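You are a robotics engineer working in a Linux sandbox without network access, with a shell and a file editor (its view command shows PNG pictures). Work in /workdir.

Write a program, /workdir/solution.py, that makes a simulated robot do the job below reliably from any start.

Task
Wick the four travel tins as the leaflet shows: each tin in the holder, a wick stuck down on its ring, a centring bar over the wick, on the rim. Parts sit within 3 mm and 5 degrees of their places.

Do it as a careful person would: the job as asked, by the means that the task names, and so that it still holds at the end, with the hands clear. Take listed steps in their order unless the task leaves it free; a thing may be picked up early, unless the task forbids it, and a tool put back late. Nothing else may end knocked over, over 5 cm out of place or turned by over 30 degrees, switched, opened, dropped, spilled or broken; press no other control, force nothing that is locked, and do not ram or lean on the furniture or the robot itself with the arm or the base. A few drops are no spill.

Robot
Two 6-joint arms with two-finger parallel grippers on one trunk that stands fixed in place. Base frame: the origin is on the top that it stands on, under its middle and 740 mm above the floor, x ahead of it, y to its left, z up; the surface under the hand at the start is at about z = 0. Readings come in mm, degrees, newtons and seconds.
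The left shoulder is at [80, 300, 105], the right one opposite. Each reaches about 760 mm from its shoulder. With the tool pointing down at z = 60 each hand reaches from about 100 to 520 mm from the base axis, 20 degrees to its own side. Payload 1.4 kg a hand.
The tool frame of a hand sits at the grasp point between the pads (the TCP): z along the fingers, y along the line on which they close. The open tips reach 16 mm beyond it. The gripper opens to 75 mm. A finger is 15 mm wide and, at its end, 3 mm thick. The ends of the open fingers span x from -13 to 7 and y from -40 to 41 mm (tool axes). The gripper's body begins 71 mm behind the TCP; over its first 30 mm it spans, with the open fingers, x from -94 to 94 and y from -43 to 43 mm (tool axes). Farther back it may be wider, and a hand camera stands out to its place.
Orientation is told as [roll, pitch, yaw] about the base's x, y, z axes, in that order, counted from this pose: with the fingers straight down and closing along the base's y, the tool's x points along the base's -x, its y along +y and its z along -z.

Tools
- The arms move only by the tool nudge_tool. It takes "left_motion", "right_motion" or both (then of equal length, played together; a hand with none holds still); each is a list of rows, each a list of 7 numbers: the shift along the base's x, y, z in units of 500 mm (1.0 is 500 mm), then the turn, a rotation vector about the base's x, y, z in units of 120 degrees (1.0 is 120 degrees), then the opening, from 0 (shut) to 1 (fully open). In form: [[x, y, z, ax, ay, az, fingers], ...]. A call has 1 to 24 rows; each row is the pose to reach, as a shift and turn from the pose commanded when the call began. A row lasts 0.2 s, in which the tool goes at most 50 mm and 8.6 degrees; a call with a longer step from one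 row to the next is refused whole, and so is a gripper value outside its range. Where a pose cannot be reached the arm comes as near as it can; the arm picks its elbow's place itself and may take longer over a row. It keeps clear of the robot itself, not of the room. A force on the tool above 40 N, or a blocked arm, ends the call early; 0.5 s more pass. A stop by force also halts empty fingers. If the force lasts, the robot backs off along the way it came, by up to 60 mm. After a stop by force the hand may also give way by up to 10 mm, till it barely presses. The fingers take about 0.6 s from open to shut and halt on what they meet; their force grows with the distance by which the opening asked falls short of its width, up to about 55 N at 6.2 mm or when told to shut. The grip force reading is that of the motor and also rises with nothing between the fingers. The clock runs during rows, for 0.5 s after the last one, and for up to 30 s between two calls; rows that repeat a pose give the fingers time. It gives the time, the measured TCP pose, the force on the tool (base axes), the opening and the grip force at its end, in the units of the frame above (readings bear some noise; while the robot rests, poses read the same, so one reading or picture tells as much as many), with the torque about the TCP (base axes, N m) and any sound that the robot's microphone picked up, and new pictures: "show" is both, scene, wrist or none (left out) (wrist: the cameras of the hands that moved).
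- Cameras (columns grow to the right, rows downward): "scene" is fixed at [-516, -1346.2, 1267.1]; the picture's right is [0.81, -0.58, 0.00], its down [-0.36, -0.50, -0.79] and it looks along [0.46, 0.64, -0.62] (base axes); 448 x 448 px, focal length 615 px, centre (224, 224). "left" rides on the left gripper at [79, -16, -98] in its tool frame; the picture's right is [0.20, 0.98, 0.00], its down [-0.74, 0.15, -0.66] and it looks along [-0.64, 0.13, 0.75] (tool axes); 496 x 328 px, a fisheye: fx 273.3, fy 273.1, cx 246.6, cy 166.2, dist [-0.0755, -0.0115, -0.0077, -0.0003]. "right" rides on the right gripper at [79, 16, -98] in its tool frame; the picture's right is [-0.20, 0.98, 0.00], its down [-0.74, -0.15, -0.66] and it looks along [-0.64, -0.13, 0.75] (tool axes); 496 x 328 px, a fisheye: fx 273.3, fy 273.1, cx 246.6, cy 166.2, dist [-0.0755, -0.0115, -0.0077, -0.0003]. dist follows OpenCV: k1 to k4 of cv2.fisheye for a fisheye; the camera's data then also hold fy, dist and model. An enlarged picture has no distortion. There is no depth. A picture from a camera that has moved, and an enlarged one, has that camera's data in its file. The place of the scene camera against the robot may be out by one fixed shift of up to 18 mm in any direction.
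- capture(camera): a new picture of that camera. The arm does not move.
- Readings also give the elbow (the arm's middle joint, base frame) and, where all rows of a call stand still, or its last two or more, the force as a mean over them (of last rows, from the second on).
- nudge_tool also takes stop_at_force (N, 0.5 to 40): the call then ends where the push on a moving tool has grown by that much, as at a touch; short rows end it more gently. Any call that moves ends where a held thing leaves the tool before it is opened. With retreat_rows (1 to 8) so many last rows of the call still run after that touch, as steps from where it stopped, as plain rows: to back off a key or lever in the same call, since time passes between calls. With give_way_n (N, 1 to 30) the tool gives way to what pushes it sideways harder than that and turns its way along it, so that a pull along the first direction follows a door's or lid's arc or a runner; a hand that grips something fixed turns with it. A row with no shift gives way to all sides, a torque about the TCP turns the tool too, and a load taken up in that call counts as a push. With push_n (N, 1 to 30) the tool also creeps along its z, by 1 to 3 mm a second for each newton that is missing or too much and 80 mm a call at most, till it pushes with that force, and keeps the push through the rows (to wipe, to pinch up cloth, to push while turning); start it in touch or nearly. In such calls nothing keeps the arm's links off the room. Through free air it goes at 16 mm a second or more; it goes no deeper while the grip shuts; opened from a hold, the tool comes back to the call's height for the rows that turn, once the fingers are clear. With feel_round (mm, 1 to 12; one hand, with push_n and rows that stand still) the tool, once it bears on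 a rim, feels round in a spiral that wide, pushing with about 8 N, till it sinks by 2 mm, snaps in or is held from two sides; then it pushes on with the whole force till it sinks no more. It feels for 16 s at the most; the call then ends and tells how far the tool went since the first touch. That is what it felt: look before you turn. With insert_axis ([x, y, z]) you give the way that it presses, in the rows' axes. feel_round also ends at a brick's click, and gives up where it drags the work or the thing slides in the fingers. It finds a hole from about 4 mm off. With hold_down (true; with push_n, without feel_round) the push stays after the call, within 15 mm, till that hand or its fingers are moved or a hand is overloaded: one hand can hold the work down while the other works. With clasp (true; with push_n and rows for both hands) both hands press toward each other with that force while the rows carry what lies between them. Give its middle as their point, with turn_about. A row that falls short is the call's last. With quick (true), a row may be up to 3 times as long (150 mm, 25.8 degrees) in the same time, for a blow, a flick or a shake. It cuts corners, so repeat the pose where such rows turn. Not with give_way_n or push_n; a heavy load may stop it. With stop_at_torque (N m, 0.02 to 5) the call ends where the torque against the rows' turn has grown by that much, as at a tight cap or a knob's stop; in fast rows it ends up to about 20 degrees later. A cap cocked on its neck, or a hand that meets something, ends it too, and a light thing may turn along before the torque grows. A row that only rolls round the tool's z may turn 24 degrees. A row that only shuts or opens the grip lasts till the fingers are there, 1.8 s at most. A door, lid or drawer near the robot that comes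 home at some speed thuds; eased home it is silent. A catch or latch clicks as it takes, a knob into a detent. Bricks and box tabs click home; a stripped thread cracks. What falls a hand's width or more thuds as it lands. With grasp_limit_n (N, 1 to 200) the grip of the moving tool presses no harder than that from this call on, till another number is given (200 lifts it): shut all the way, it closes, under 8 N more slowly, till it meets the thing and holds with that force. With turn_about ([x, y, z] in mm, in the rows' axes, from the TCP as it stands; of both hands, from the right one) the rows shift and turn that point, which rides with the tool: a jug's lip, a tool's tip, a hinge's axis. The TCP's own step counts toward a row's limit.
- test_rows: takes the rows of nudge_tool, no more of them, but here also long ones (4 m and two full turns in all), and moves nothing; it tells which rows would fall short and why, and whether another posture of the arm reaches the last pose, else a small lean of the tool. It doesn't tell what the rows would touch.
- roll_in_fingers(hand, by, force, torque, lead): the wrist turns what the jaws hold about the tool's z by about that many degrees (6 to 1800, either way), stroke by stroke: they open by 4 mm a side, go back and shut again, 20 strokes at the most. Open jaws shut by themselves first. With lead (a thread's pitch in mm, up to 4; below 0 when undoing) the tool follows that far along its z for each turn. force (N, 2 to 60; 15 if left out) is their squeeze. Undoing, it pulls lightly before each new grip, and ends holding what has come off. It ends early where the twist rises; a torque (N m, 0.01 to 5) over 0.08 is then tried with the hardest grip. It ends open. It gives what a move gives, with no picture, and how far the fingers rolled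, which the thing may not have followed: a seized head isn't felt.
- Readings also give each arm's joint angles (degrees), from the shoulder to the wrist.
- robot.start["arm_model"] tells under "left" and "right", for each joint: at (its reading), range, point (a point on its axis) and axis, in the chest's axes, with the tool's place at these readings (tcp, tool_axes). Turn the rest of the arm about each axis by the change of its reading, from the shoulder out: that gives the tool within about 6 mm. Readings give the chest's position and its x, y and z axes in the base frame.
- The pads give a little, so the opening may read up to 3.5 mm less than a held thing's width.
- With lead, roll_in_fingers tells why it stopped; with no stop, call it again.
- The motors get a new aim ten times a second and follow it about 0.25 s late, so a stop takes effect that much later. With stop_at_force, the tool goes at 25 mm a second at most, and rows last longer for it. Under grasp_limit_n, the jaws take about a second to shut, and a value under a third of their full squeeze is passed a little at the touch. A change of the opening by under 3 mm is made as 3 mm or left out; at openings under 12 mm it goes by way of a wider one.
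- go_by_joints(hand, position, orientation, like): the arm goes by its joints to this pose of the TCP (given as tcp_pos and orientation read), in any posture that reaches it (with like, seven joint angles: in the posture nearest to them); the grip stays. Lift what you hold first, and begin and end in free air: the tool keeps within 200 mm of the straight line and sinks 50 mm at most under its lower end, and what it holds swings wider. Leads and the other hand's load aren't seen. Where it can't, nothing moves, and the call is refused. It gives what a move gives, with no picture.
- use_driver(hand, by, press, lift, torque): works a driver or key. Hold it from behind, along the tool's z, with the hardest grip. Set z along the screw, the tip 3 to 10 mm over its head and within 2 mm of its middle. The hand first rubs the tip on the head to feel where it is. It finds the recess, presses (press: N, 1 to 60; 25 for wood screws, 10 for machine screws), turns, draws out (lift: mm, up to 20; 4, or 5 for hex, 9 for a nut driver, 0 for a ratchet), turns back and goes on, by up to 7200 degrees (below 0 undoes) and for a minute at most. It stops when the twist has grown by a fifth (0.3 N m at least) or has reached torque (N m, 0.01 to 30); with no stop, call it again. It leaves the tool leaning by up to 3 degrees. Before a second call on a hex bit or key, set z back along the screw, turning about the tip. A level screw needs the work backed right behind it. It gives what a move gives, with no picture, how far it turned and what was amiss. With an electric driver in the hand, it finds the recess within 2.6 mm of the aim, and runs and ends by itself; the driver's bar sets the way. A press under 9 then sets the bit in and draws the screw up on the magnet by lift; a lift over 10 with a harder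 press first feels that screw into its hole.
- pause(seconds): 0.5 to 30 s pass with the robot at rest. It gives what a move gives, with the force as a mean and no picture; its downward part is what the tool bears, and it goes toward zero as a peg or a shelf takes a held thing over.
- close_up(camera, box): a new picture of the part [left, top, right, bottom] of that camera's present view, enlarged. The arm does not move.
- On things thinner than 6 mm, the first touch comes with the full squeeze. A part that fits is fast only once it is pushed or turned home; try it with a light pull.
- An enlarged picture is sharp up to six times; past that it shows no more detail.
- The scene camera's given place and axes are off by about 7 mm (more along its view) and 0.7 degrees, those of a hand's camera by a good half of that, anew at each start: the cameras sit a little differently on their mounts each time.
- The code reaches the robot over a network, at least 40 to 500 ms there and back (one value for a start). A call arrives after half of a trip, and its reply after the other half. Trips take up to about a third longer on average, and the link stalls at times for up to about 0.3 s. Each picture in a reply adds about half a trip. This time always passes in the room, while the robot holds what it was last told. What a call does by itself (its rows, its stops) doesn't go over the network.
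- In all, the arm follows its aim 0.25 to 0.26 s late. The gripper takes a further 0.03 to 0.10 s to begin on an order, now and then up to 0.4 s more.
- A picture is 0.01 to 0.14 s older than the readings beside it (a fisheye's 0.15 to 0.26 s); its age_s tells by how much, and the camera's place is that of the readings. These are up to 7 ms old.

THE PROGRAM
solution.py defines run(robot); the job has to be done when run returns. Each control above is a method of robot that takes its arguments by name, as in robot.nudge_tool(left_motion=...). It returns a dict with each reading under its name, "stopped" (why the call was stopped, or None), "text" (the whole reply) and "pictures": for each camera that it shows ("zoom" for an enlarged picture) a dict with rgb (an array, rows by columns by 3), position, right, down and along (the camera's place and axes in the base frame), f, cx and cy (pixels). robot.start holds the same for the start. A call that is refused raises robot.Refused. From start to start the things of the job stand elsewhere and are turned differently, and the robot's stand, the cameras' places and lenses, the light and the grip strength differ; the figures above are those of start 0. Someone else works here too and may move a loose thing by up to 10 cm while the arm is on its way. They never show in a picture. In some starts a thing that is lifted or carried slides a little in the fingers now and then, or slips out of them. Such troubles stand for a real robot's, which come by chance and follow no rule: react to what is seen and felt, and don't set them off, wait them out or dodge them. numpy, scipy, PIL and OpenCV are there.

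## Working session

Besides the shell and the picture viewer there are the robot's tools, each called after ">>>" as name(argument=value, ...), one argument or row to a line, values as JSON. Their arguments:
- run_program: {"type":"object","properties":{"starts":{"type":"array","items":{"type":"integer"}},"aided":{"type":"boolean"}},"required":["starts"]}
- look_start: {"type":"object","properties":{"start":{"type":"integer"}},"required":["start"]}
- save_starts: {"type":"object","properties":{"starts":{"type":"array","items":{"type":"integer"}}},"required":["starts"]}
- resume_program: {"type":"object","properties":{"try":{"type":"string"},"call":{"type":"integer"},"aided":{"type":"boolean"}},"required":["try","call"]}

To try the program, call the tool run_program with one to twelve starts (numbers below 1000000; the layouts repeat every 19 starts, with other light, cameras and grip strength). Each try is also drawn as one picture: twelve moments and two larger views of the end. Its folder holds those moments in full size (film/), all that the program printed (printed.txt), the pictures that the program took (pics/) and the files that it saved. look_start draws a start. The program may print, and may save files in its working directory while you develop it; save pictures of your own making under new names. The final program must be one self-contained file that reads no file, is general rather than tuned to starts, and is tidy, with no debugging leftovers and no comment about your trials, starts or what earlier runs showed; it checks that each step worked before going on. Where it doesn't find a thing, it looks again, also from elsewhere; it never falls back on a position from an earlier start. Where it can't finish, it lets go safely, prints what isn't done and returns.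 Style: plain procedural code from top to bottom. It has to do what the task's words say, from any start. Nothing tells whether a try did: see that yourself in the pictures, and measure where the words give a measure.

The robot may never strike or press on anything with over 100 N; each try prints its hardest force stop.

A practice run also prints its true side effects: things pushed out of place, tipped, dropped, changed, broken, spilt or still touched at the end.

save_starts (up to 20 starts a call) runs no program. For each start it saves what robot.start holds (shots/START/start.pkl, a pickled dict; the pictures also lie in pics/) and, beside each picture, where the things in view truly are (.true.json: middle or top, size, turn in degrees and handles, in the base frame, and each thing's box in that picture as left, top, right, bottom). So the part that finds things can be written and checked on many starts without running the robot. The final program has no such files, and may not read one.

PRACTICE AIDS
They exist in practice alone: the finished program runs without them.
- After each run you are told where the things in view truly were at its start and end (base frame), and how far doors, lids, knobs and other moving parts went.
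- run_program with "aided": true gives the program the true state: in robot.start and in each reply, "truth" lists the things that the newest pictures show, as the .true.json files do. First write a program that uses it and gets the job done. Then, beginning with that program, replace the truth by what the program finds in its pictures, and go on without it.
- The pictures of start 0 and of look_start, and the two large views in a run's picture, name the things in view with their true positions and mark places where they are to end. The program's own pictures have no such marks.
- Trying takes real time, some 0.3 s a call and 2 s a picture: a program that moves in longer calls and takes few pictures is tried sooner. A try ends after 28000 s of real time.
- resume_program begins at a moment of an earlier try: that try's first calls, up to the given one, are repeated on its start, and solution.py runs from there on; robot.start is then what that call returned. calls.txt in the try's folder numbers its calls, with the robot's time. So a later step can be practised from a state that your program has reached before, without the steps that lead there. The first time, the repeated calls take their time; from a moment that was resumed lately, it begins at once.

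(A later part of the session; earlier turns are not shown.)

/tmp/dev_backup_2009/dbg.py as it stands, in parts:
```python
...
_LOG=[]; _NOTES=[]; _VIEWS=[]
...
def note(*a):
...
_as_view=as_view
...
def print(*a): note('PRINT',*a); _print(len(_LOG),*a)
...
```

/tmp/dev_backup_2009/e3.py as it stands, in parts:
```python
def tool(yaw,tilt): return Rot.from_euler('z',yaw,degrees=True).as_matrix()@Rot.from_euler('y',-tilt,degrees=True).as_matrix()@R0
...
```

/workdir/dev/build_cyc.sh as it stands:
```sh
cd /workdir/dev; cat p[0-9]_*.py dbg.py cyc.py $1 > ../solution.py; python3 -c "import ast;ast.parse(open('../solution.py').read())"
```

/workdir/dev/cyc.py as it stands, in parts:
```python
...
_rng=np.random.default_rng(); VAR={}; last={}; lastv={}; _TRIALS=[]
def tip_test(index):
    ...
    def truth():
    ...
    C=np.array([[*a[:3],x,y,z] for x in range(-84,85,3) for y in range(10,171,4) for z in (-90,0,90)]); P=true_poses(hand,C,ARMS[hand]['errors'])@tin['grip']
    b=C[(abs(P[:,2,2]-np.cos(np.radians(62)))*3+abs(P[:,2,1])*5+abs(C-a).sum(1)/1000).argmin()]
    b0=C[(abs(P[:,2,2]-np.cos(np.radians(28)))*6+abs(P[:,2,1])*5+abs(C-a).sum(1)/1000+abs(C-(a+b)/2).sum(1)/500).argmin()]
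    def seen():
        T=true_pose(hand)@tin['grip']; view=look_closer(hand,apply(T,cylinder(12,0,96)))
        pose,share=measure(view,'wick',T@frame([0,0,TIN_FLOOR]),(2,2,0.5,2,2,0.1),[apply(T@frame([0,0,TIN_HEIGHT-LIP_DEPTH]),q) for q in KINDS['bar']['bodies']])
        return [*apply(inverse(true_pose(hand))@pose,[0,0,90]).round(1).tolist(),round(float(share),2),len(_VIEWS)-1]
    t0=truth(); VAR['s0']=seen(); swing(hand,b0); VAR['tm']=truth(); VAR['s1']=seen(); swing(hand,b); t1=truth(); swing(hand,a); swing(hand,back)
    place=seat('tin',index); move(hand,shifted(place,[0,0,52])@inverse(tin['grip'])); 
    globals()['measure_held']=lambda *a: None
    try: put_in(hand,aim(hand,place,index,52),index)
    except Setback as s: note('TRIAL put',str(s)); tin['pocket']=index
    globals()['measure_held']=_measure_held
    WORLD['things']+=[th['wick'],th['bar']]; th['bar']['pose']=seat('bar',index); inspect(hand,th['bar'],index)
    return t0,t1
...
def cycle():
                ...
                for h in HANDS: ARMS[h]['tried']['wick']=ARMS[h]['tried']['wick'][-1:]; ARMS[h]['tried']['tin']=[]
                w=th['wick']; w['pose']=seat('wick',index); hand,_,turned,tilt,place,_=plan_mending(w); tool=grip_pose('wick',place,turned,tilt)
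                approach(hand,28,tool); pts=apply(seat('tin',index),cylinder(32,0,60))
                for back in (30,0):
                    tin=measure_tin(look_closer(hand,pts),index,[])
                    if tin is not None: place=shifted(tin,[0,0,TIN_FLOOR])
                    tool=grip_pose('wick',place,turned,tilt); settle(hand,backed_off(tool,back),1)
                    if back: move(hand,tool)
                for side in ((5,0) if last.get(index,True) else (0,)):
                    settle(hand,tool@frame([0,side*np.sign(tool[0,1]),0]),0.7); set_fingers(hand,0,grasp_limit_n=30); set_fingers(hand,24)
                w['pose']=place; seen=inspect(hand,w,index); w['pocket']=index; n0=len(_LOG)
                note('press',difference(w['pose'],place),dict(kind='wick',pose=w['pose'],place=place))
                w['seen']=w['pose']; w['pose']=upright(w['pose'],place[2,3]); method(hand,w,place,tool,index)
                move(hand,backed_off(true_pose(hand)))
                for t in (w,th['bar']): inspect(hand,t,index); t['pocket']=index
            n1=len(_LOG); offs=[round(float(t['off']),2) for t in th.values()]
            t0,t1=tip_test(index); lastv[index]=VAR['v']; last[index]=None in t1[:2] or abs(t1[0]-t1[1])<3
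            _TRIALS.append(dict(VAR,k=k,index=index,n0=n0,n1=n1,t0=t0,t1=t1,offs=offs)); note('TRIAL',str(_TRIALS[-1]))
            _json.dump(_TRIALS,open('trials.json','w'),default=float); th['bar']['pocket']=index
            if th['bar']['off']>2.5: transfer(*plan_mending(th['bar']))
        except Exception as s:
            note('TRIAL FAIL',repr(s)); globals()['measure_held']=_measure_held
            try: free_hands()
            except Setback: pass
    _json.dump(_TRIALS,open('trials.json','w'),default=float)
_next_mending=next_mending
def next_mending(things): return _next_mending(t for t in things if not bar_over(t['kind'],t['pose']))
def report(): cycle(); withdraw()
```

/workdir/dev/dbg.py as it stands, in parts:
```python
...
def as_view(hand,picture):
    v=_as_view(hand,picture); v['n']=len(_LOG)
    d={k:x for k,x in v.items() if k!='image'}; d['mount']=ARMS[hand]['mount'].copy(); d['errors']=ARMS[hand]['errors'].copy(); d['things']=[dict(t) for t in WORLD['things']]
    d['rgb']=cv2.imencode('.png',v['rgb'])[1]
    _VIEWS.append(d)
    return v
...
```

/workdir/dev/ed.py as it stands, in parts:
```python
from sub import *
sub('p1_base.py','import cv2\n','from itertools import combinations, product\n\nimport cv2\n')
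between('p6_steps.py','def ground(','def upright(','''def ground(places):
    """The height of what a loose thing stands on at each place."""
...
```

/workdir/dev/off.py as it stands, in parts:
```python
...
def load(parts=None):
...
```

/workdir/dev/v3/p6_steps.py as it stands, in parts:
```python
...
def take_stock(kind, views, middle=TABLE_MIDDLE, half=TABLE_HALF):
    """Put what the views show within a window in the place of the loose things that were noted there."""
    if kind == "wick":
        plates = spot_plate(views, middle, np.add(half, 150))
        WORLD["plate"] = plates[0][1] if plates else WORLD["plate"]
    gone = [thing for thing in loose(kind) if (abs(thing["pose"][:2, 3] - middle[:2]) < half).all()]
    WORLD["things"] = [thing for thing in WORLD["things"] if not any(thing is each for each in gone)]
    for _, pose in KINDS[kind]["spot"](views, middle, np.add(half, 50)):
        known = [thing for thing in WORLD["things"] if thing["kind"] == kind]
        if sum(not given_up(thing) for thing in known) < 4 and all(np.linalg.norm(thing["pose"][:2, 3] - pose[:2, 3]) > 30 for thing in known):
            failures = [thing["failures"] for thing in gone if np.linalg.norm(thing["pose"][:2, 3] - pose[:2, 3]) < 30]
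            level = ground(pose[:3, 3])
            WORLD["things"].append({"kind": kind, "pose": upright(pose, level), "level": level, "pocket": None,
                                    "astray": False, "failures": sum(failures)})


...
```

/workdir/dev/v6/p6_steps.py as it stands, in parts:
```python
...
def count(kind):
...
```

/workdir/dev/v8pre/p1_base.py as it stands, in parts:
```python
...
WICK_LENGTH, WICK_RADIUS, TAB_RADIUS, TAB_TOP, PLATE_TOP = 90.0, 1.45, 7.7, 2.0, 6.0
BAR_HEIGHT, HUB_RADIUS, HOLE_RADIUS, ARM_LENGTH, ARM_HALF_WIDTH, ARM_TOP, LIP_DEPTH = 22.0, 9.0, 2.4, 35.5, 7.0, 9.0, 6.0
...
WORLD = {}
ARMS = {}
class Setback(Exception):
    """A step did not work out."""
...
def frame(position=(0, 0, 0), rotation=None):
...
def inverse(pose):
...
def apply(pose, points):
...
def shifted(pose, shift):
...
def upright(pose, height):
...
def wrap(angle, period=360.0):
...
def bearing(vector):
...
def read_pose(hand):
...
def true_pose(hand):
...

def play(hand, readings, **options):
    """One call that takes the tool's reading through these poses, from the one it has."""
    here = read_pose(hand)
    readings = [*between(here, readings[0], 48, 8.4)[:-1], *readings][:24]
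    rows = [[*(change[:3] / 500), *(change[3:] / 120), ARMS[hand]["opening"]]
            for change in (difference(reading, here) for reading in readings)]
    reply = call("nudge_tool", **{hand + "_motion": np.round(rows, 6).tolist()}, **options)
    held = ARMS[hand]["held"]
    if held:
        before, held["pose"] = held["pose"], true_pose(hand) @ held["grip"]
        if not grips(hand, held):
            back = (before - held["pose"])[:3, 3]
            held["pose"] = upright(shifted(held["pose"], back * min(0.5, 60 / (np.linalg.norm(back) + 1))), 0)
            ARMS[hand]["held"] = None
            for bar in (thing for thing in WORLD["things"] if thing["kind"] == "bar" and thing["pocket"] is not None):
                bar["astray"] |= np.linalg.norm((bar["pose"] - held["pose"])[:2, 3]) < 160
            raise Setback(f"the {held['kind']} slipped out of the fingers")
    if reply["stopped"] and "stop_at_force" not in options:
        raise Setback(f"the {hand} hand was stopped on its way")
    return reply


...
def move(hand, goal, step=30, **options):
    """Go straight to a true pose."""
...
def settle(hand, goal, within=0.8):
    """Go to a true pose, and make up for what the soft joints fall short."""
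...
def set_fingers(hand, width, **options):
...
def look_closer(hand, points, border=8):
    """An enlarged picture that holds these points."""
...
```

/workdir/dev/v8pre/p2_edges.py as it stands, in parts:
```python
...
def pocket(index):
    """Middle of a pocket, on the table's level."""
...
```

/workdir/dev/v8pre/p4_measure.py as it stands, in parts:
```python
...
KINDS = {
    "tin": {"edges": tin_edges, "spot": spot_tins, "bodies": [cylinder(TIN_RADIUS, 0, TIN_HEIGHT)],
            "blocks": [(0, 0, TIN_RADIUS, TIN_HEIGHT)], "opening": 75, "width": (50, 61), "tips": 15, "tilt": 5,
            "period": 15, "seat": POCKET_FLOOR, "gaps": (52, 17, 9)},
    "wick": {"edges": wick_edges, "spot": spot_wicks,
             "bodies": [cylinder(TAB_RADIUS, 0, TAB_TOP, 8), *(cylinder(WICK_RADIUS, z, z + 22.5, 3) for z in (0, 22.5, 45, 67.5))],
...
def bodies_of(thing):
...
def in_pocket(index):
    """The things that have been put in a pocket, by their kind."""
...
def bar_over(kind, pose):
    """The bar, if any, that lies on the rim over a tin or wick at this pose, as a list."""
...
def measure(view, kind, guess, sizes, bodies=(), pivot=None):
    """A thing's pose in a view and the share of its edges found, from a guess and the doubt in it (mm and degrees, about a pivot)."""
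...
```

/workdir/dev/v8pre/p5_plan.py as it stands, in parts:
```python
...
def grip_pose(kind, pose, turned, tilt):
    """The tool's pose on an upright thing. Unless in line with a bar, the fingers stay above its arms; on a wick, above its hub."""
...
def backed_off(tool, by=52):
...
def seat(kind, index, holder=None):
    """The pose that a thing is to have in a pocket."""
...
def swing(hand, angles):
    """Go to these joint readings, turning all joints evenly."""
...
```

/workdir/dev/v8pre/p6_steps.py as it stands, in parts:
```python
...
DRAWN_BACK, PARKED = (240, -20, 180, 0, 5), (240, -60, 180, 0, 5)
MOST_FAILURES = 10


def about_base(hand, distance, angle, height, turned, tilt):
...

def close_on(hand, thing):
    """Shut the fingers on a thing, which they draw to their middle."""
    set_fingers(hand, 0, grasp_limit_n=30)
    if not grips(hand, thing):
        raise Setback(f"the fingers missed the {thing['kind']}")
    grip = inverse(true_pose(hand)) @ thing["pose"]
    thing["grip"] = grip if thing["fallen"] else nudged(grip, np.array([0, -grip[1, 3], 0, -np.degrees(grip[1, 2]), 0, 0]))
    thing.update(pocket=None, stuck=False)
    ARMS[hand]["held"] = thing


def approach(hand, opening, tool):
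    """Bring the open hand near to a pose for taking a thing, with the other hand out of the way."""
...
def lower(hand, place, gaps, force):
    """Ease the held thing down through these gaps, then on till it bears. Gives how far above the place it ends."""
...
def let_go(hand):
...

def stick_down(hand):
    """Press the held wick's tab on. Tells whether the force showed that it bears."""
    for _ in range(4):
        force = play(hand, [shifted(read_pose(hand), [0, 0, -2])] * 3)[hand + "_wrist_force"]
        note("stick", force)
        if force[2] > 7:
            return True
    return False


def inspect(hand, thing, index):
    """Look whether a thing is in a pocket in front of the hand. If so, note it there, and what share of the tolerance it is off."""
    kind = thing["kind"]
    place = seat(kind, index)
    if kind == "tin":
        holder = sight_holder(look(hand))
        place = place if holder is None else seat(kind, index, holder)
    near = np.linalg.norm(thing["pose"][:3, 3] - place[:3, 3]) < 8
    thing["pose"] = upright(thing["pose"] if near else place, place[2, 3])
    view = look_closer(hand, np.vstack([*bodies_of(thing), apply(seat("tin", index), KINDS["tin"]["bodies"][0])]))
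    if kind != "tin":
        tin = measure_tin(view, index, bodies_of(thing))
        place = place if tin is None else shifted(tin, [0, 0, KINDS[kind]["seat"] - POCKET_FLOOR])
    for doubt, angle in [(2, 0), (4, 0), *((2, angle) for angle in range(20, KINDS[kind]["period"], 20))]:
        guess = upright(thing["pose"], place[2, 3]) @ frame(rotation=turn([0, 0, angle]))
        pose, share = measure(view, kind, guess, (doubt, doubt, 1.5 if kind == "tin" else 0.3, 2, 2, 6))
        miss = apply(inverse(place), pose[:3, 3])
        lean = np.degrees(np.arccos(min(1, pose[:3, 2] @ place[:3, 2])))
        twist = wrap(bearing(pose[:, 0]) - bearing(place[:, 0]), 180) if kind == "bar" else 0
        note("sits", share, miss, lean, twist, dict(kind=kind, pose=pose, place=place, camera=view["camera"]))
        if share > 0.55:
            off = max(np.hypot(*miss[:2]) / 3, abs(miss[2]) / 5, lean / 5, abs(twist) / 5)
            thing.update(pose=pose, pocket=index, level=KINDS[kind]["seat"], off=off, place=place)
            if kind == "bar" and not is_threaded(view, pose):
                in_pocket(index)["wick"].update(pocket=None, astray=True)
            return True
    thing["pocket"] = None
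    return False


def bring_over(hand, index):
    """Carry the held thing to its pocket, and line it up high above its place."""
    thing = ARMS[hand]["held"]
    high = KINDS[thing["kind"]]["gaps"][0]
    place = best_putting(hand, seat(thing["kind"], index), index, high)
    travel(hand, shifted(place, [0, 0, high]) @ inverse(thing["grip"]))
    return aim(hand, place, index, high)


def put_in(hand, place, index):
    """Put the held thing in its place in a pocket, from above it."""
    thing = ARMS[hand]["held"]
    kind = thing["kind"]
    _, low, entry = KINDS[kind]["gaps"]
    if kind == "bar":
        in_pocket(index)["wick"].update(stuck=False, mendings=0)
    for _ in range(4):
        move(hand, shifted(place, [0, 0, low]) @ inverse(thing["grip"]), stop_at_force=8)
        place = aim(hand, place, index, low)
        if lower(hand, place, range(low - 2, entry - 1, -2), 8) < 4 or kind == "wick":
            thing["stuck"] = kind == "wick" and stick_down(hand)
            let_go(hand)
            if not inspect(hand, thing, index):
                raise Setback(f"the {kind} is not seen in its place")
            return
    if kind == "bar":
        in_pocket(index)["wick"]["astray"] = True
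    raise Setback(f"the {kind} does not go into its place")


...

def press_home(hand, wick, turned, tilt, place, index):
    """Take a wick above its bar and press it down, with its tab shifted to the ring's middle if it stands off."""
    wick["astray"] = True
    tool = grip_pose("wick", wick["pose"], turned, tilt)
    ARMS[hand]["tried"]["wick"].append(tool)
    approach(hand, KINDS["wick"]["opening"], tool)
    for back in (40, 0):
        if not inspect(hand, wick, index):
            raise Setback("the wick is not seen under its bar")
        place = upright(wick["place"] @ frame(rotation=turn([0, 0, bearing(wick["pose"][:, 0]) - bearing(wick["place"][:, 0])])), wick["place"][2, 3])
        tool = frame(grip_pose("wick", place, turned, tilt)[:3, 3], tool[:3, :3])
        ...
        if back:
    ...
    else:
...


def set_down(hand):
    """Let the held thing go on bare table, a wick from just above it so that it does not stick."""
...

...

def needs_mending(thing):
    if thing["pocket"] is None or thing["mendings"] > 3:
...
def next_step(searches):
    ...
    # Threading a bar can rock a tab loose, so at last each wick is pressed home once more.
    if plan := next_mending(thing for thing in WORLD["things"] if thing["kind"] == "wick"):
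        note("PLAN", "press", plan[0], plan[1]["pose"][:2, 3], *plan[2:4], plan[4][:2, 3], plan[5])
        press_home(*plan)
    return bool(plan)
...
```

```bash
cd /workdir/dev; export OMP_NUM_THREADS=1 OPENBLAS_NUM_THREADS=1; cat sub.py
python3 - <<'E'
def sub(f,a,b):
    s=open(f).read(); assert s.count(a)==1,(s.count(a),a); open(f,'w').write(s.replace(a,b))
def between(f,a,b,new):
    s=open(f).read(); i=s.index(a); j=s.index(b,i); open(f,'w').write(s[:i]+new+s[j:])
sub('p1_base.py','''def play(hand, readings, **options):
    """One call that takes the tool's reading through these poses, from the one it has."""''','''def play(hand, readings, shut_rows=0, **options):
    """One call that takes the tool's reading through these poses, from the one it has, with the fingers shut for some first rows."""''')
sub('p1_base.py','''    rows = [[*(change[:3] / 500), *(change[3:] / 120), ARMS[hand]["opening"]]
            for change in (difference(reading, here) for reading in readings)]''','''    rows = [[*(change[:3] / 500), *(change[3:] / 120), 0 if row < shut_rows else ARMS[hand]["opening"]]
            for row, change in enumerate(difference(reading, here) for reading in readings)]''')
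f='p6_steps.py'
sub(f,'''def close_on(hand, thing):
    """Shut the fingers on a thing, which they draw to their middle."""
    set_fingers(hand, 0, grasp_limit_n=30)''','''def close_on(hand, thing, squeeze=30):
    """Shut the fingers on a thing, which they draw to their middle."""
    set_fingers(hand, 0, grasp_limit_n=squeeze)''')
between(f,'def stick_down(hand):','def inspect(hand','''def stick_down(hand):
    """Press the held wick's tab on with a light grip and let it go. Tells whether the force showed that it bore."""
    def downwards(*depths):
        return [shifted(read_pose(hand), [0, 0, -depth]) for depth in depths]

    for _ in range(3):
        force = play(hand, downwards(1, 2, 3, 4, 5, 5), grasp_limit_n=LIGHT_SQUEEZE)[hand + "_wrist_force"][2]
        note("stick", force)
        if force > 7:
            break
    # The fingers open while they still press, for a tab peels off if its wick is held while the arm eases.
    ARMS[hand].update(held=None, opening=KINDS["wick"]["opening"] / 75)
    play(hand, downwards(2, 3.5, 4.5, 5, 5, 5, 5, 5, 5), shut_rows=5)
    move(hand, backed_off(true_pose(hand)))
    return force > 5


def note_seated(thing, pose, place, index):
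    """Note a thing at this pose in a pocket, and what share of the tolerance it is off its place."""
    miss = apply(inverse(place), pose[:3, 3])
    lean = np.degrees(np.arccos(min(1, pose[:3, 2] @ place[:3, 2])))
    twist = wrap(bearing(pose[:, 0]) - bearing(place[:, 0]), 180) if thing["kind"] == "bar" else 0
    off = max(np.hypot(*miss[:2]) / 3, abs(miss[2]) / 5, lean / 5, abs(twist) / 5)
    note("sits", 1.0, miss, lean, twist, thing["kind"], dict(kind=thing["kind"], pose=pose, place=place, camera=true_pose(WORLD["hand"]) @ ARMS[WORLD["hand"]]["mount"]))
    thing.update(pose=pose, place=place, off=off, pocket=index, level=KINDS[thing["kind"]]["seat"])


''')
sub(f,'''If so, note it there, and what share of the tolerance it is off."""''','''If so, note it there."""''')
between(f,'''        miss = apply(inverse(place), pose[:3, 3])
        lean = np.degrees(np.arccos(min(1, pose[:3, 2] @ place[:3, 2])))
        twist = wrap(bearing(pose[:, 0]) - bearing(place[:, 0]), 180) if kind''','''            if kind == "bar" and not is_threaded''','''        note("share", kind, share)
        if share > 0.55:
            note_seated(thing, pose, place, index)
''')
sub(f,'''def bring_over(hand, index):''','''def inspect_under_bar(hand, wick, index):
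    """Measure a pocket's bar, and from its hole on the wick that passes through it."""
    bar = in_pocket(index)["bar"]
    bar["astray"] = not inspect(hand, bar, index)
    if bar["astray"] or wick["astray"]:
        raise Setback("a wick and its bar are not seen in their place")
    guess = upright(frame(bar["pose"][:3, 3], wick["pose"][:3, :3]), bar["place"][2, 3] + KINDS["wick"]["seat"] - KINDS["bar"]["seat"])
    view = look_closer(hand, np.vstack(bodies_of(dict(wick, pose=guess))))
    pose, share = measure(view, "wick", guess, (0.5, 0.5, 0.3, 1.3, 1.3, 0.1), pivot=frame(apply(bar["pose"], [0, 0, 0.7 * BAR_HEIGHT])))
    note("share", "under", share)
    note_seated(wick, pose if share > 0.4 else guess, frame([*bar["place"][:2, 3], guess[2, 3]], guess[:3, :3]), index)


def bring_over(hand, index):''')
sub(f,'''            thing["stuck"] = kind == "wick" and stick_down(hand)
            let_go(hand)
''','''            if kind == "wick":
                thing["stuck"] = stick_down(hand)
            else:
                let_go(hand)
''')
between(f,'def press_home(','def set_down(','''def take_above_bar(hand, wick, turned, tilt, rise, squeeze):
    """Shut the fingers on a wick that passes through a bar, by some rise above their lowest place on it."""
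    index = wick["pocket"]

    def goal():
        return shifted(grip_pose("wick", wick["pose"], turned, tilt), [*(0.8 * WICK_LENGTH + rise) * wick["pose"][:2, 2], rise])

    settle(hand, backed_off(goal(), 30), 3)
    move(hand, goal(), stop_at_force=14)
    inspect_under_bar(hand, wick, index)
    settle(hand, goal(), 1)
    close_on(hand, wick, squeeze)
    wick["pocket"] = index


def press_home(hand, wick, turned, tilt, index):
    """Press a wick down under its bar, having first shifted it to the ring's middle if it stands off."""
    ARMS[hand]["tried"]["wick"].append(grip_pose("wick", wick["pose"], turned, tilt))
    approach(hand, KINDS["wick"]["opening"], ARMS[hand]["tried"]["wick"][-1])
    inspect_under_bar(hand, wick, index)
    for _ in range(2):
        if is_off(wick):
            note("SHIFT")
            take_above_bar(hand, wick, turned, tilt, 0, 30)
            lower(hand, wick["place"], (4, 4, 2), 5)
            let_go(hand)
            inspect_under_bar(hand, wick, index)
    take_above_bar(hand, wick, turned, tilt, 16, LIGHT_SQUEEZE)
    wick["stuck"] = stick_down(hand)
    inspect_under_bar(hand, wick, index)


''')
between(f,'def needs_mending(','def next_mending(','''def is_off(thing):
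    """Whether a thing in a pocket is far enough off its place to be worth taking again."""
    return thing["off"] > (0.6 if thing["kind"] != "tin" and thing["mendings"] < 2 else 0.8)


def needs_mending(thing):
    return thing["pocket"] is not None and thing["mendings"] < 4 and (is_off(thing) or (thing["kind"] == "wick" and not thing["stuck"]))


''')
sub(f,'''    if plan := next_mending(thing for thing in WORLD["things"] if thing["kind"] == "wick"):''','''    if plan := next_mending(thing for thing in WORLD["things"] if thing["kind"] == "wick" and bar_over("wick", thing["pose"])):''')
sub(f,"press_home(*plan)","press_home(*plan[:4], plan[5])")
sub(f,"MOST_FAILURES = 10\n","MOST_FAILURES = 10\nLIGHT_SQUEEZE = 8\n")
sub('dbg.py',"v=_as_view(hand,picture);","WORLD['hand']=hand; v=_as_view(hand,picture);")
s=open('cyc.py').read()
i=s.index("    def seen():"); j=s.index("    place=seat('tin',index); move(")
s=s[:i]+"    t0=truth(); swing(hand,b0); t1=truth(); swing(hand,a); swing(hand,back)\n"+s[j:]
i=s.index("                for side in ((5,0)"); j=s.index("            n1=len(_LOG)")
s=s[:i]+'''                VAR['side']=side=round(_rng.uniform(-4,4),1)
                settle(hand,tool@frame([0,side,0]),0.7); set_fingers(hand,0,grasp_limit_n=30)
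                VAR['loosened']=bool(_rng.random()<0.75)
                if VAR['loosened']: move(hand,shifted(true_pose(hand),[0,0,5]))
                set_fingers(hand,24); move(hand,backed_off(true_pose(hand)))
                w.update(pose=place,mendings=0,stuck=False,off=0,astray=False); th['bar']['astray']=False; n0=len(_LOG); VAR['hand']=hand; VAR['tilt']=int(tilt)
                while needs_mending(w):
                    w['mendings']+=1; press_home(hand,w,turned,tilt,index)
                VAR['m']=w['mendings']; VAR['stuck']=bool(w['stuck'])
'''+s[j:]
s=s.replace("t0,t1=tip_test(index);","TT=_LOG[-1][2]['truth']; VAR['true']=[min(([round(t['centre'][0]-pocket(index)[0]),round(t['centre'][1]-pocket(index)[1]),t['turn'] if 'turn' in t else 0] for t in TT if n in t['name']),key=lambda q:np.hypot(*q[:2]),default=None) for n in ('travel tin','tabbed','centring')]; t0,t1=tip_test(index);")
open('cyc.py','w').write(s)
E
cat > var8.py <<'E'
NTRIALS=20
def choose(k): return dict(v='AB'[_rng.integers(2)])
_stick_down=stick_down
def stick_down(hand):
    if VAR.get('v')!='B': return _stick_down(hand)
    ARMS[hand].update(held=None,opening=24/75)
    play(hand,[shifted(read_pose(hand),[0,0,-d]) for d in (1,2,3,4,5,6,7,7,7,7,7,7,7,7)],shut_rows=10)
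    move(hand,backed_off(true_pose(hand))); return True
E
sh build_cyc.sh var8.py; python3 -c "
import pickle;D=pickle.load(open('../runs/050_start160/log.pkl','rb'));print([l[2]['truth'] for l in D['log'] if l[2].get('truth')][-1][0])"; sed -n '/^def cycle/,/^_next/p' cyc.py
```

```text
def sub(f,*pairs):
    s=open(f).read()
    for a,b in zip(pairs[::2],pairs[1::2]):
        assert s.count(a)==1,(f,a,s.count(a)); s=s.replace(a,b)
    open(f,'w').write(s)
def between(f,a,b,new):
    s=open(f).read(); i=s.index(a); j=s.index(b,i+1) if b else len(s); open(f,'w').write(s[:i]+new+s[j:])
{'name': 'travel tin', 'centre': [320.0, -220.0, 25.0], 'size': [58.0, 58.0, 38.0], 'yaw': 147.0, 'tilt': 0, 'foot_top_z': [6.0, 44.0]}
def cycle():
    keep=[in_pocket(i) for i in range(4)]
    for k in range(NTRIALS):
        index=k%4; th=keep[index]
        if len(th)<3: continue
        for i in range(4):
            for t in keep[i].values(): t['pocket']=i
        WORLD['things']=[t for e in keep for t in e.values()]
        try:
            VAR.clear(); VAR.update(choose(k)); n0=len(_LOG)
            if VAR['v']!='ctl':
                for h in HANDS: ARMS[h]['tried']['wick']=ARMS[h]['tried']['wick'][-1:]; ARMS[h]['tried']['tin']=[]
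                w=th['wick']; w['pose']=seat('wick',index); hand,_,turned,tilt,place,_=plan_mending(w); tool=grip_pose('wick',place,turned,tilt)
                approach(hand,28,tool); pts=apply(seat('tin',index),cylinder(32,0,60))
                for back in (30,0):
                    tin=measure_tin(look_closer(hand,pts),index,[])
                    if tin is not None: place=shifted(tin,[0,0,TIN_FLOOR])
                    tool=grip_pose('wick',place,turned,tilt); settle(hand,backed_off(tool,back),1)
                    if back: move(hand,tool)
                VAR['side']=side=round(_rng.uniform(-4,4),1)
                settle(hand,tool@frame([0,side,0]),0.7); set_fingers(hand,0,grasp_limit_n=30)
                VAR['loosened']=bool(_rng.random()<0.75)
                if VAR['loosened']: move(hand,shifted(true_pose(hand),[0,0,5]))
                set_fingers(hand,24); move(hand,backed_off(true_pose(hand)))
                w.update(pose=place,mendings=0,stuck=False,off=0,astray=False); th['bar']['astray']=False; n0=len(_LOG); VAR['hand']=hand; VAR['tilt']=int(tilt)
                while needs_mending(w):
                    w['mendings']+=1; press_home(hand,w,turned,tilt,index)
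                VAR['m']=w['mendings']; VAR['stuck']=bool(w['stuck'])
            n1=len(_LOG); offs=[round(float(t['off']),2) for t in th.values()]
            TT=_LOG[-1][2]['truth']; VAR['true']=[min(([round(t['centre'][0]-pocket(index)[0]),round(t['centre'][1]-pocket(index)[1]),t['turn'] if 'turn' in t else 0] for t in TT if n in t['name']),key=lambda q:np.hypot(*q[:2]),default=None) for n in ('travel tin','tabbed','centring')]; t0,t1=tip_test(index); lastv[index]=VAR['v']; last[index]=None in t1[:2] or abs(t1[0]-t1[1])<3
            _TRIALS.append(dict(VAR,k=k,index=index,n0=n0,n1=n1,t0=t0,t1=t1,offs=offs)); note('TRIAL',str(_TRIALS[-1]))
            _json.dump(_TRIALS,open('trials.json','w'),default=float); th['bar']['pocket']=index
            if th['bar']['off']>2.5: transfer(*plan_mending(th['bar']))
        except Exception as s:
            note('TRIAL FAIL',repr(s)); globals()['measure_held']=_measure_held
            try: free_hands()
            except Setback: pass
    _json.dump(_TRIALS,open('trials.json','w'),default=float)
_next_mending=next_mending
```

```bash
cd /workdir/dev; sed -i "s/t\['turn'\] if 'turn' in t else 0/round(wrap(t['yaw'],180))/" cyc.py; sh build_cyc.sh var8.py
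```

```text
(no output)
```

>>> run_program(
  starts=[160,163,164,167,171,173,177,180],
  aided=true,
)

```text
start 160: the program ran to its end; ended at 2284 s after 1873 calls; force stops 0; side effects: none; picture: runs/051_start160/film.png
truly, at the start (base frame, mm): travel tin middle [137.0, -59.0, 19.0], turned 167.0 degrees; tabbed wick middle [463.0, -143.0, 51.0], turned 91.0 degrees; centring bar middle [445.0, -412.0, 11.0], turned -18.0 degrees; travel tin middle [378.0, 87.0, 19.0], turned 75.0 degrees; tabbed wick middle [463.0, -191.0, 51.0], turned 91.0 degrees; centring bar middle [399.0, -277.0, 11.0], turned 92.0 degrees; travel tin middle [507.0, 210.0, 19.0], turned 62.0 degrees; tabbed wick middle [464.0, -239.0, 51.0], turned 91.0 degrees; centring bar middle [283.0, -423.0, 11.0], turned -137.0 degrees; travel tin middle [233.0, 81.0, 19.0], turned 86.0 degrees; tabbed wick middle [465.0, -287.0, 51.0], turned 91.0 degrees; centring bar middle [184.0, -526.0, 11.0], turned 78.0 degrees; wick plate middle [459.0, -215.0, 3.0], turned -89.0 degrees; wick spool middle [630.0, 325.0, 40.0], turned 90.0 degrees; leaflet middle [612.0, -156.0, 133.0], turned -90.0 degrees; lid carton middle [630.0, -655.0, 40.0], turned -97.0 degrees
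truly, at the end (base frame, mm): travel tin middle [321.0, -220.0, 25.0], turned 147.0 degrees; tabbed wick middle [320.0, -38.0, 55.0], turned 70.0 degrees; centring bar middle [320.0, -221.0, 48.0], turned -3.0 degrees; travel tin middle [320.0, -39.0, 25.0], turned 57.0 degrees; tabbed wick middle [321.0, -220.0, 55.0], turned 50.0 degrees; centring bar middle [319.0, -38.0, 48.0], turned 178.0 degrees; travel tin middle [320.0, -130.0, 25.0], turned 13.0 degrees; tabbed wick middle [320.0, -309.0, 55.0], turned 34.0 degrees; centring bar middle [319.0, -130.0, 48.0], turned 178.0 degrees; travel tin middle [321.0, -310.0, 25.0], turned 10.0 degrees; tabbed wick middle [320.0, -130.0, 55.0], turned 137.0 degrees; centring bar middle [319.0, -310.0, 48.0], turned -178.0 degrees; wick plate middle [458.0, -214.0, 3.0], turned -89.0 degrees
325 Trying again: the bar is not where it was.
clock 2283.6 calls 1873 views 519 cpu 243

start 163: the program ran to its end; ended at 2685 s after 1769 calls; force stops 0; side effects: none; picture: runs/051_start163/film.png
truly, at the start (base frame, mm): travel tin middle [136.0, 73.0, 19.0], turned -114.0 degrees; tabbed wick middle [470.0, -57.0, 51.0], turned 79.0 degrees; centring bar middle [339.0, -458.0, 11.0], turned 171.0 degrees; travel tin middle [557.0, 113.0, 19.0], turned -158.0 degrees; tabbed wick middle [461.0, -104.0, 51.0], turned 79.0 degrees; centring bar middle [222.0, -436.0, 11.0], turned -151.0 degrees; travel tin middle [360.0, 175.0, 19.0], turned -170.0 degrees; tabbed wick middle [451.0, -151.0, 51.0], turned 79.0 degrees; centring bar middle [434.0, -312.0, 11.0], turned 33.0 degrees; travel tin middle [240.0, 57.0, 19.0], turned 56.0 degrees; tabbed wick middle [442.0, -198.0, 51.0],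 turned 79.0 degrees; centring bar middle [364.0, -579.0, 11.0], turned 78.0 degrees; wick plate middle [451.0, -127.0, 3.0], turned -101.0 degrees; leaflet middle [619.0, -175.0, 133.0], turned -90.0 degrees; wick spool middle [630.0, 325.0, 40.0], turned 90.0 degrees; lid carton middle [630.0, -655.0, 40.0], turned -97.0 degrees
truly, at the end (base frame, mm): travel tin middle [320.0, -310.0, 25.0], turned 125.0 degrees; tabbed wick middle [318.0, -221.0, 55.0], turned 46.0 degrees; centring bar middle [317.0, -220.0, 48.0], turned -176.0 degrees; travel tin middle [320.0, -130.0, 25.0], turned -169.0 degrees; tabbed wick middle [320.0, -130.0, 55.0], turned 68.0 degrees; centring bar middle [318.0, -129.0, 48.0], turned -175.0 degrees; travel tin middle [320.0, -41.0, 25.0], turned 168.0 degrees; tabbed wick middle [319.0, -310.0, 55.0], turned 33.0 degrees; centring bar middle [318.0, -42.0, 48.0], turned 7.0 degrees; travel tin middle [320.0, -220.0, 25.0], turned 1.0 degrees; tabbed wick middle [319.0, -41.0, 55.0], turned 80.0 degrees; centring bar middle [318.0, -310.0, 48.0], turned 177.0 degrees
clock 2684.9 calls 1769 views 466 cpu 212

start 164: the program ran to its end; ended at 2099 s after 1820 calls; force stops 0; side effects: none; picture: runs/051_start164/film.png
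truly, at the start (base frame, mm): travel tin middle [165.0, -90.0, 19.0], turned 109.0 degrees; tabbed wick middle [447.0, -181.0, 51.0], turned 81.0 degrees; centring bar middle [244.0, -482.0, 11.0], turned -27.0 degrees; travel tin middle [277.0, 123.0, 19.0], turned -67.0 degrees; tabbed wick middle [440.0, -229.0, 51.0], turned 81.0 degrees; centring bar middle [331.0, -552.0, 11.0], turned -102.0 degrees; travel tin middle [427.0, 67.0, 19.0], turned -178.0 degrees; tabbed wick middle [432.0, -276.0, 51.0], turned 81.0 degrees; centring bar middle [213.0, -211.0, 11.0], turned 164.0 degrees; travel tin middle [288.0, 242.0, 19.0], turned 150.0 degrees; tabbed wick middle [425.0, -323.0, 51.0], turned 81.0 degrees; centring bar middle [557.0, -468.0, 11.0], turned 148.0 degrees; wick spool middle [630.0, 325.0, 40.0], turned 90.0 degrees; wick plate middle [431.0, -251.0, 3.0], turned -99.0 degrees; lid carton middle [630.0, -655.0, 40.0], turned -97.0 degrees; leaflet middle [618.0, -194.0, 133.0], turned -90.0 degrees
truly, at the end (base frame, mm): travel tin middle [320.0, -311.0, 25.0], turned 96.0 degrees; tabbed wick middle [319.0, -311.0, 55.0], turned 80.0 degrees; centring bar middle [319.0, -130.0, 48.0], turned 2.0 degrees; travel tin middle [321.0, -221.0, 25.0], turned -112.0 degrees; tabbed wick middle [320.0, -40.0, 55.0], turned 71.0 degrees; centring bar middle [319.0, -219.0, 48.0], turned 4.0 degrees; travel tin middle [320.0, -131.0, 25.0], turned 169.0 degrees; tabbed wick middle [320.0, -220.0, 55.0], turned 54.0 degrees; centring bar middle [318.0, -311.0, 48.0], turned -179.0 degrees; travel tin middle [320.0, -40.0, 25.0], turned 101.0 degrees; tabbed wick middle [320.0, -130.0, 55.0], turned 157.0 degrees; centring bar middle [319.0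, -40.0, 48.0], turned 179.0 degrees; wick plate middle [431.0, -251.0, 3.0], turned -99.0 degrees
96 Trying again: the tin is not where it was.
clock 2098.6 calls 1820 views 500 cpu 240

start 167: the program ran to its end; ended at 2341 s after 1780 calls; force stops 0; side effects: none; picture: runs/051_start167/film.png
truly, at the start (base frame, mm): travel tin middle [179.0, 20.0, 19.0], turned -140.0 degrees; tabbed wick middle [467.0, -52.0, 51.0], turned 91.0 degrees; centring bar middle [404.0, -396.0, 11.0], turned 30.0 degrees; travel tin middle [289.0, 97.0, 19.0], turned -139.0 degrees; tabbed wick middle [468.0, -100.0, 51.0], turned 91.0 degrees; centring bar middle [173.0, -269.0, 11.0], turned -158.0 degrees; travel tin middle [311.0, 247.0, 19.0], turned -83.0 degrees; tabbed wick middle [469.0, -148.0, 51.0], turned 91.0 degrees; centring bar middle [515.0, -536.0, 11.0], turned -87.0 degrees; travel tin middle [450.0, 47.0, 19.0], turned -124.0 degrees; tabbed wick middle [470.0, -196.0, 51.0], turned 91.0 degrees; centring bar middle [361.0, -476.0, 11.0], turned -143.0 degrees; wick plate middle [464.0, -124.0, 3.0], turned -89.0 degrees; leaflet middle [615.0, -183.0, 133.0], turned -91.0 degrees; wick spool middle [630.0, 325.0, 40.0], turned 90.0 degrees; lid carton middle [630.0, -655.0, 40.0], turned -97.0 degrees
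truly, at the end (base frame, mm): travel tin middle [315.0, -221.0, 33.0], turned 165.0 degrees; tabbed wick middle [320.0, -39.0, 55.0], turned 72.0 degrees; centring bar middle [325.0, -214.0, 53.0], turned 3.0 degrees; travel tin middle [320.0, -311.0, 25.0], turned 117.0 degrees; tabbed wick middle [320.0, -129.0, 55.0], turned 63.0 degrees; centring bar middle [319.0, -129.0, 48.0], turned 4.0 degrees; travel tin middle [320.0, -40.0, 25.0], turned -117.0 degrees; tabbed wick middle [328.0, -214.0, 60.0], turned 51.0 degrees; centring bar middle [318.0, -39.0, 48.0], turned -2.0 degrees; travel tin middle [321.0, -130.0, 25.0], turned -169.0 degrees; tabbed wick middle [317.0, -304.0, 54.0], turned 13.0 degrees; centring bar middle [317.0, -304.0, 49.0], turned -168.0 degrees
339 Trying again: the bar is not where it was.
clock 2340.9 calls 1780 views 462 cpu 236

start 171: the program ran to its end; ended at 2352 s after 1952 calls; force stops 0; side effects: none; picture: runs/051_start171/film.png
truly, at the start (base frame, mm): travel tin middle [214.0, 223.0, 19.0], turned -63.0 degrees; tabbed wick middle [441.0, -93.0, 51.0], turned 92.0 degrees; centring bar middle [459.0, -623.0, 11.0], turned 170.0 degrees; travel tin middle [413.0, 194.0, 19.0], turned -127.0 degrees; tabbed wick middle [442.0, -141.0, 51.0], turned 92.0 degrees; centring bar middle [238.0, -425.0, 11.0], turned 106.0 degrees; travel tin middle [340.0, 74.0, 19.0], turned -80.0 degrees; tabbed wick middle [444.0, -189.0, 51.0], turned 92.0 degrees; centring bar middle [336.0, -545.0, 11.0], turned 11.0 degrees; travel tin middle [149.0, -71.0, 19.0], turned 65.0 degrees; tabbed wick middle [445.0, -237.0, 51.0], turned 92.0 degrees; centring bar middle [397.0, -415.0, 11.0],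 turned -85.0 degrees; wick plate middle [438.0, -166.0, 3.0], turned -88.0 degrees; leaflet middle [585.0, -175.0, 133.0], turned -90.0 degrees; wick spool middle [630.0, 325.0, 40.0], turned 90.0 degrees; lid carton middle [630.0, -655.0, 40.0], turned -97.0 degrees
truly, at the end (base frame, mm): travel tin middle [320.0, -41.0, 25.0], turned -103.0 degrees; tabbed wick middle [321.0, -129.0, 55.0], turned 71.0 degrees; centring bar middle [320.0, -311.0, 48.0], turned 179.0 degrees; travel tin middle [320.0, -129.0, 25.0], turned -167.0 degrees; tabbed wick middle [319.0, -219.0, 55.0], turned 50.0 degrees; centring bar middle [318.0, -41.0, 48.0], turned -174.0 degrees; travel tin middle [320.0, -220.0, 25.0], turned -99.0 degrees; tabbed wick middle [321.0, -311.0, 55.0], turned 34.0 degrees; centring bar middle [318.0, -219.0, 48.0], turned -4.0 degrees; travel tin middle [320.0, -311.0, 25.0], turned -11.0 degrees; tabbed wick middle [319.0, -41.0, 55.0], turned 144.0 degrees; centring bar middle [320.0, -130.0, 48.0], turned 9.0 degrees; mould tube middle [340.0, 810.0, 45.0], turned 90.0 degrees; mould tube middle [408.0, 845.0, 45.0], turned 90.0 degrees
clock 2351.7 calls 1952 views 528 cpu 232

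start 173: the program ran to its end; ended at 2048 s after 1809 calls; force stops 0; side effects: none; picture: runs/051_start173/film.png
truly, at the start (base frame, mm): travel tin middle [142.0, -25.0, 19.0], turned 116.0 degrees; tabbed wick middle [461.0, -101.0, 51.0], turned 95.0 degrees; centring bar middle [439.0, -406.0, 11.0], turned 82.0 degrees; travel tin middle [443.0, 40.0, 19.0], turned -58.0 degrees; tabbed wick middle [466.0, -149.0, 51.0], turned 95.0 degrees; centring bar middle [458.0, -318.0, 11.0], turned -16.0 degrees; travel tin middle [362.0, 157.0, 19.0], turned -124.0 degrees; tabbed wick middle [470.0, -197.0, 51.0], turned 95.0 degrees; centring bar middle [415.0, -572.0, 11.0], turned -53.0 degrees; travel tin middle [534.0, 152.0, 19.0], turned 80.0 degrees; tabbed wick middle [474.0, -245.0, 51.0], turned 95.0 degrees; centring bar middle [156.0, -571.0, 11.0], turned 93.0 degrees; wick plate middle [463.0, -174.0, 3.0], turned -85.0 degrees; wick spool middle [630.0, 325.0, 40.0], turned 90.0 degrees; leaflet middle [619.0, -175.0, 133.0], turned -90.0 degrees; lid carton middle [630.0, -655.0, 40.0], turned -97.0 degrees
truly, at the end (base frame, mm): travel tin middle [320.0, -311.0, 25.0], turned 71.0 degrees; tabbed wick middle [319.0, -129.0, 55.0], turned 56.0 degrees; centring bar middle [320.0, -41.0, 48.0], turned 178.0 degrees; travel tin middle [319.0, -220.0, 25.0], turned -58.0 degrees; centring bar middle [319.0, -312.0, 48.0], turned -1.0 degrees; travel tin middle [320.0, -41.0, 25.0], turned -155.0 degrees; tabbed wick middle [321.0, -42.0, 55.0], turned 69.0 degrees; centring bar middle [318.0, -129.0, 48.0], turned -1.0 degrees; travel tin middle [320.0, -131.0, 25.0], turned 33.0 degrees; tabbed wick middle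 [320.0, -311.0, 55.0], turned 87.0 degrees; centring bar middle [320.0, -219.0, 48.0], turned -176.0 degrees
clock 2047.6 calls 1809 views 495 cpu 221

start 177: the program ran to its end; ended at 2226 s after 1617 calls; force stops 0; side effects: none; picture: runs/051_start177/film.png
truly, at the start (base frame, mm): travel tin middle [336.0, 178.0, 19.0], turned -39.0 degrees; tabbed wick middle [470.0, -112.0, 51.0], turned 83.0 degrees; centring bar middle [352.0, -635.0, 11.0], turned 111.0 degrees; travel tin middle [557.0, 160.0, 19.0], turned 62.0 degrees; tabbed wick middle [464.0, -160.0, 51.0], turned 83.0 degrees; centring bar middle [251.0, -643.0, 11.0], turned -173.0 degrees; travel tin middle [452.0, 1.0, 19.0], turned -73.0 degrees; tabbed wick middle [459.0, -208.0, 51.0], turned 83.0 degrees; centring bar middle [337.0, -465.0, 11.0], turned 140.0 degrees; travel tin middle [204.0, -19.0, 19.0], turned 85.0 degrees; tabbed wick middle [453.0, -255.0, 51.0], turned 83.0 degrees; centring bar middle [508.0, -525.0, 11.0], turned 12.0 degrees; wick plate middle [457.0, -183.0, 3.0], turned -97.0 degrees; leaflet middle [619.0, -175.0, 133.0], turned -90.0 degrees; wick spool middle [630.0, 325.0, 40.0], turned 90.0 degrees; lid carton middle [630.0, -655.0, 40.0], turned -97.0 degrees
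truly, at the end (base frame, mm): travel tin middle [416.0, -576.0, 19.0], turned -84.0 degrees; tabbed wick middle [487.0, -396.0, 9.0], turned -96.0 degrees; centring bar middle [319.0, -221.0, 48.0], turned -175.0 degrees; travel tin middle [450.0, -397.0, 28.0], turned 63.0 degrees; tabbed wick middle [321.0, -221.0, 55.0], turned 51.0 degrees; centring bar middle [419.0, -579.0, 42.0], turned 149.0 degrees; travel tin middle [321.0, -312.0, 32.0], turned -151.0 degrees; tabbed wick middle [418.0, -578.0, 50.0], turned 48.0 degrees; centring bar middle [508.0, -397.0, 9.0], turned -107.0 degrees; travel tin middle [320.0, -221.0, 25.0], turned 32.0 degrees; tabbed wick middle [262.0, -225.0, 13.0], turned 46.0 degrees; centring bar middle [256.0, -218.0, 13.0], turned 73.0 degrees
clock 2226.2 calls 1617 views 416 cpu 209

start 180: the program ran to its end; ended at 2488 s after 1533 calls; force stops 0; side effects: none; picture: runs/051_start180/film.png
truly, at the start (base frame, mm): travel tin middle [183.0, -130.0, 19.0], turned 104.0 degrees; tabbed wick middle [434.0, -92.0, 51.0], turned 98.0 degrees; centring bar middle [271.0, -563.0, 11.0], turned 55.0 degrees; travel tin middle [174.0, 213.0, 19.0], turned 7.0 degrees; tabbed wick middle [440.0, -140.0, 51.0], turned 98.0 degrees; centring bar middle [423.0, -490.0, 11.0], turned 58.0 degrees; travel tin middle [204.0, 68.0, 19.0], turned 69.0 degrees; tabbed wick middle [447.0, -188.0, 51.0], turned 98.0 degrees; centring bar middle [437.0, -362.0, 11.0], turned -127.0 degrees; travel tin middle [313.0, 210.0, 19.0], turned 48.0 degrees; tabbed wick middle [454.0, -235.0, 51.0], turned 98.0 degrees; centring bar middle [178.0, -268.0, 11.0], turned 152.0 degrees; wick plate middle [439.0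, -164.0, 3.0], turned -82.0 degrees; leaflet middle [611.0, -181.0, 133.0], turned -89.0 degrees; wick spool middle [630.0, 325.0, 40.0], turned 90.0 degrees; lid carton middle [630.0, -655.0, 40.0], turned -97.0 degrees
truly, at the end (base frame, mm): travel tin middle [314.0, -221.0, 33.0], turned 36.0 degrees; tabbed wick middle [321.0, -129.0, 55.0], turned 71.0 degrees; centring bar middle [327.0, -216.0, 53.0], turned 166.0 degrees; travel tin middle [217.0, -78.0, 19.0], turned -116.0 degrees; centring bar middle [319.0, -129.0, 48.0], turned 1.0 degrees; travel tin middle [320.0, -311.0, 25.0], turned -9.0 degrees; centring bar middle [213.0, -78.0, 42.0], turned 145.0 degrees; travel tin middle [320.0, -131.0, 25.0], turned 5.0 degrees; tabbed wick middle [310.0, -297.0, 54.0], turned 84.0 degrees; centring bar middle [310.0, -297.0, 49.0], turned -157.0 degrees; mould tube middle [340.0, 810.0, 45.0], turned 90.0 degrees; mould tube middle [340.0, 880.0, 45.0], turned 90.0 degrees; mould tube middle [408.0, 845.0, 45.0], turned 90.0 degrees
339 Trying again: the bar is not seen in its place.
364 Trying again: the wick is not where it was.
clock 2487.4 calls 1533 views 423 cpu 412
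```

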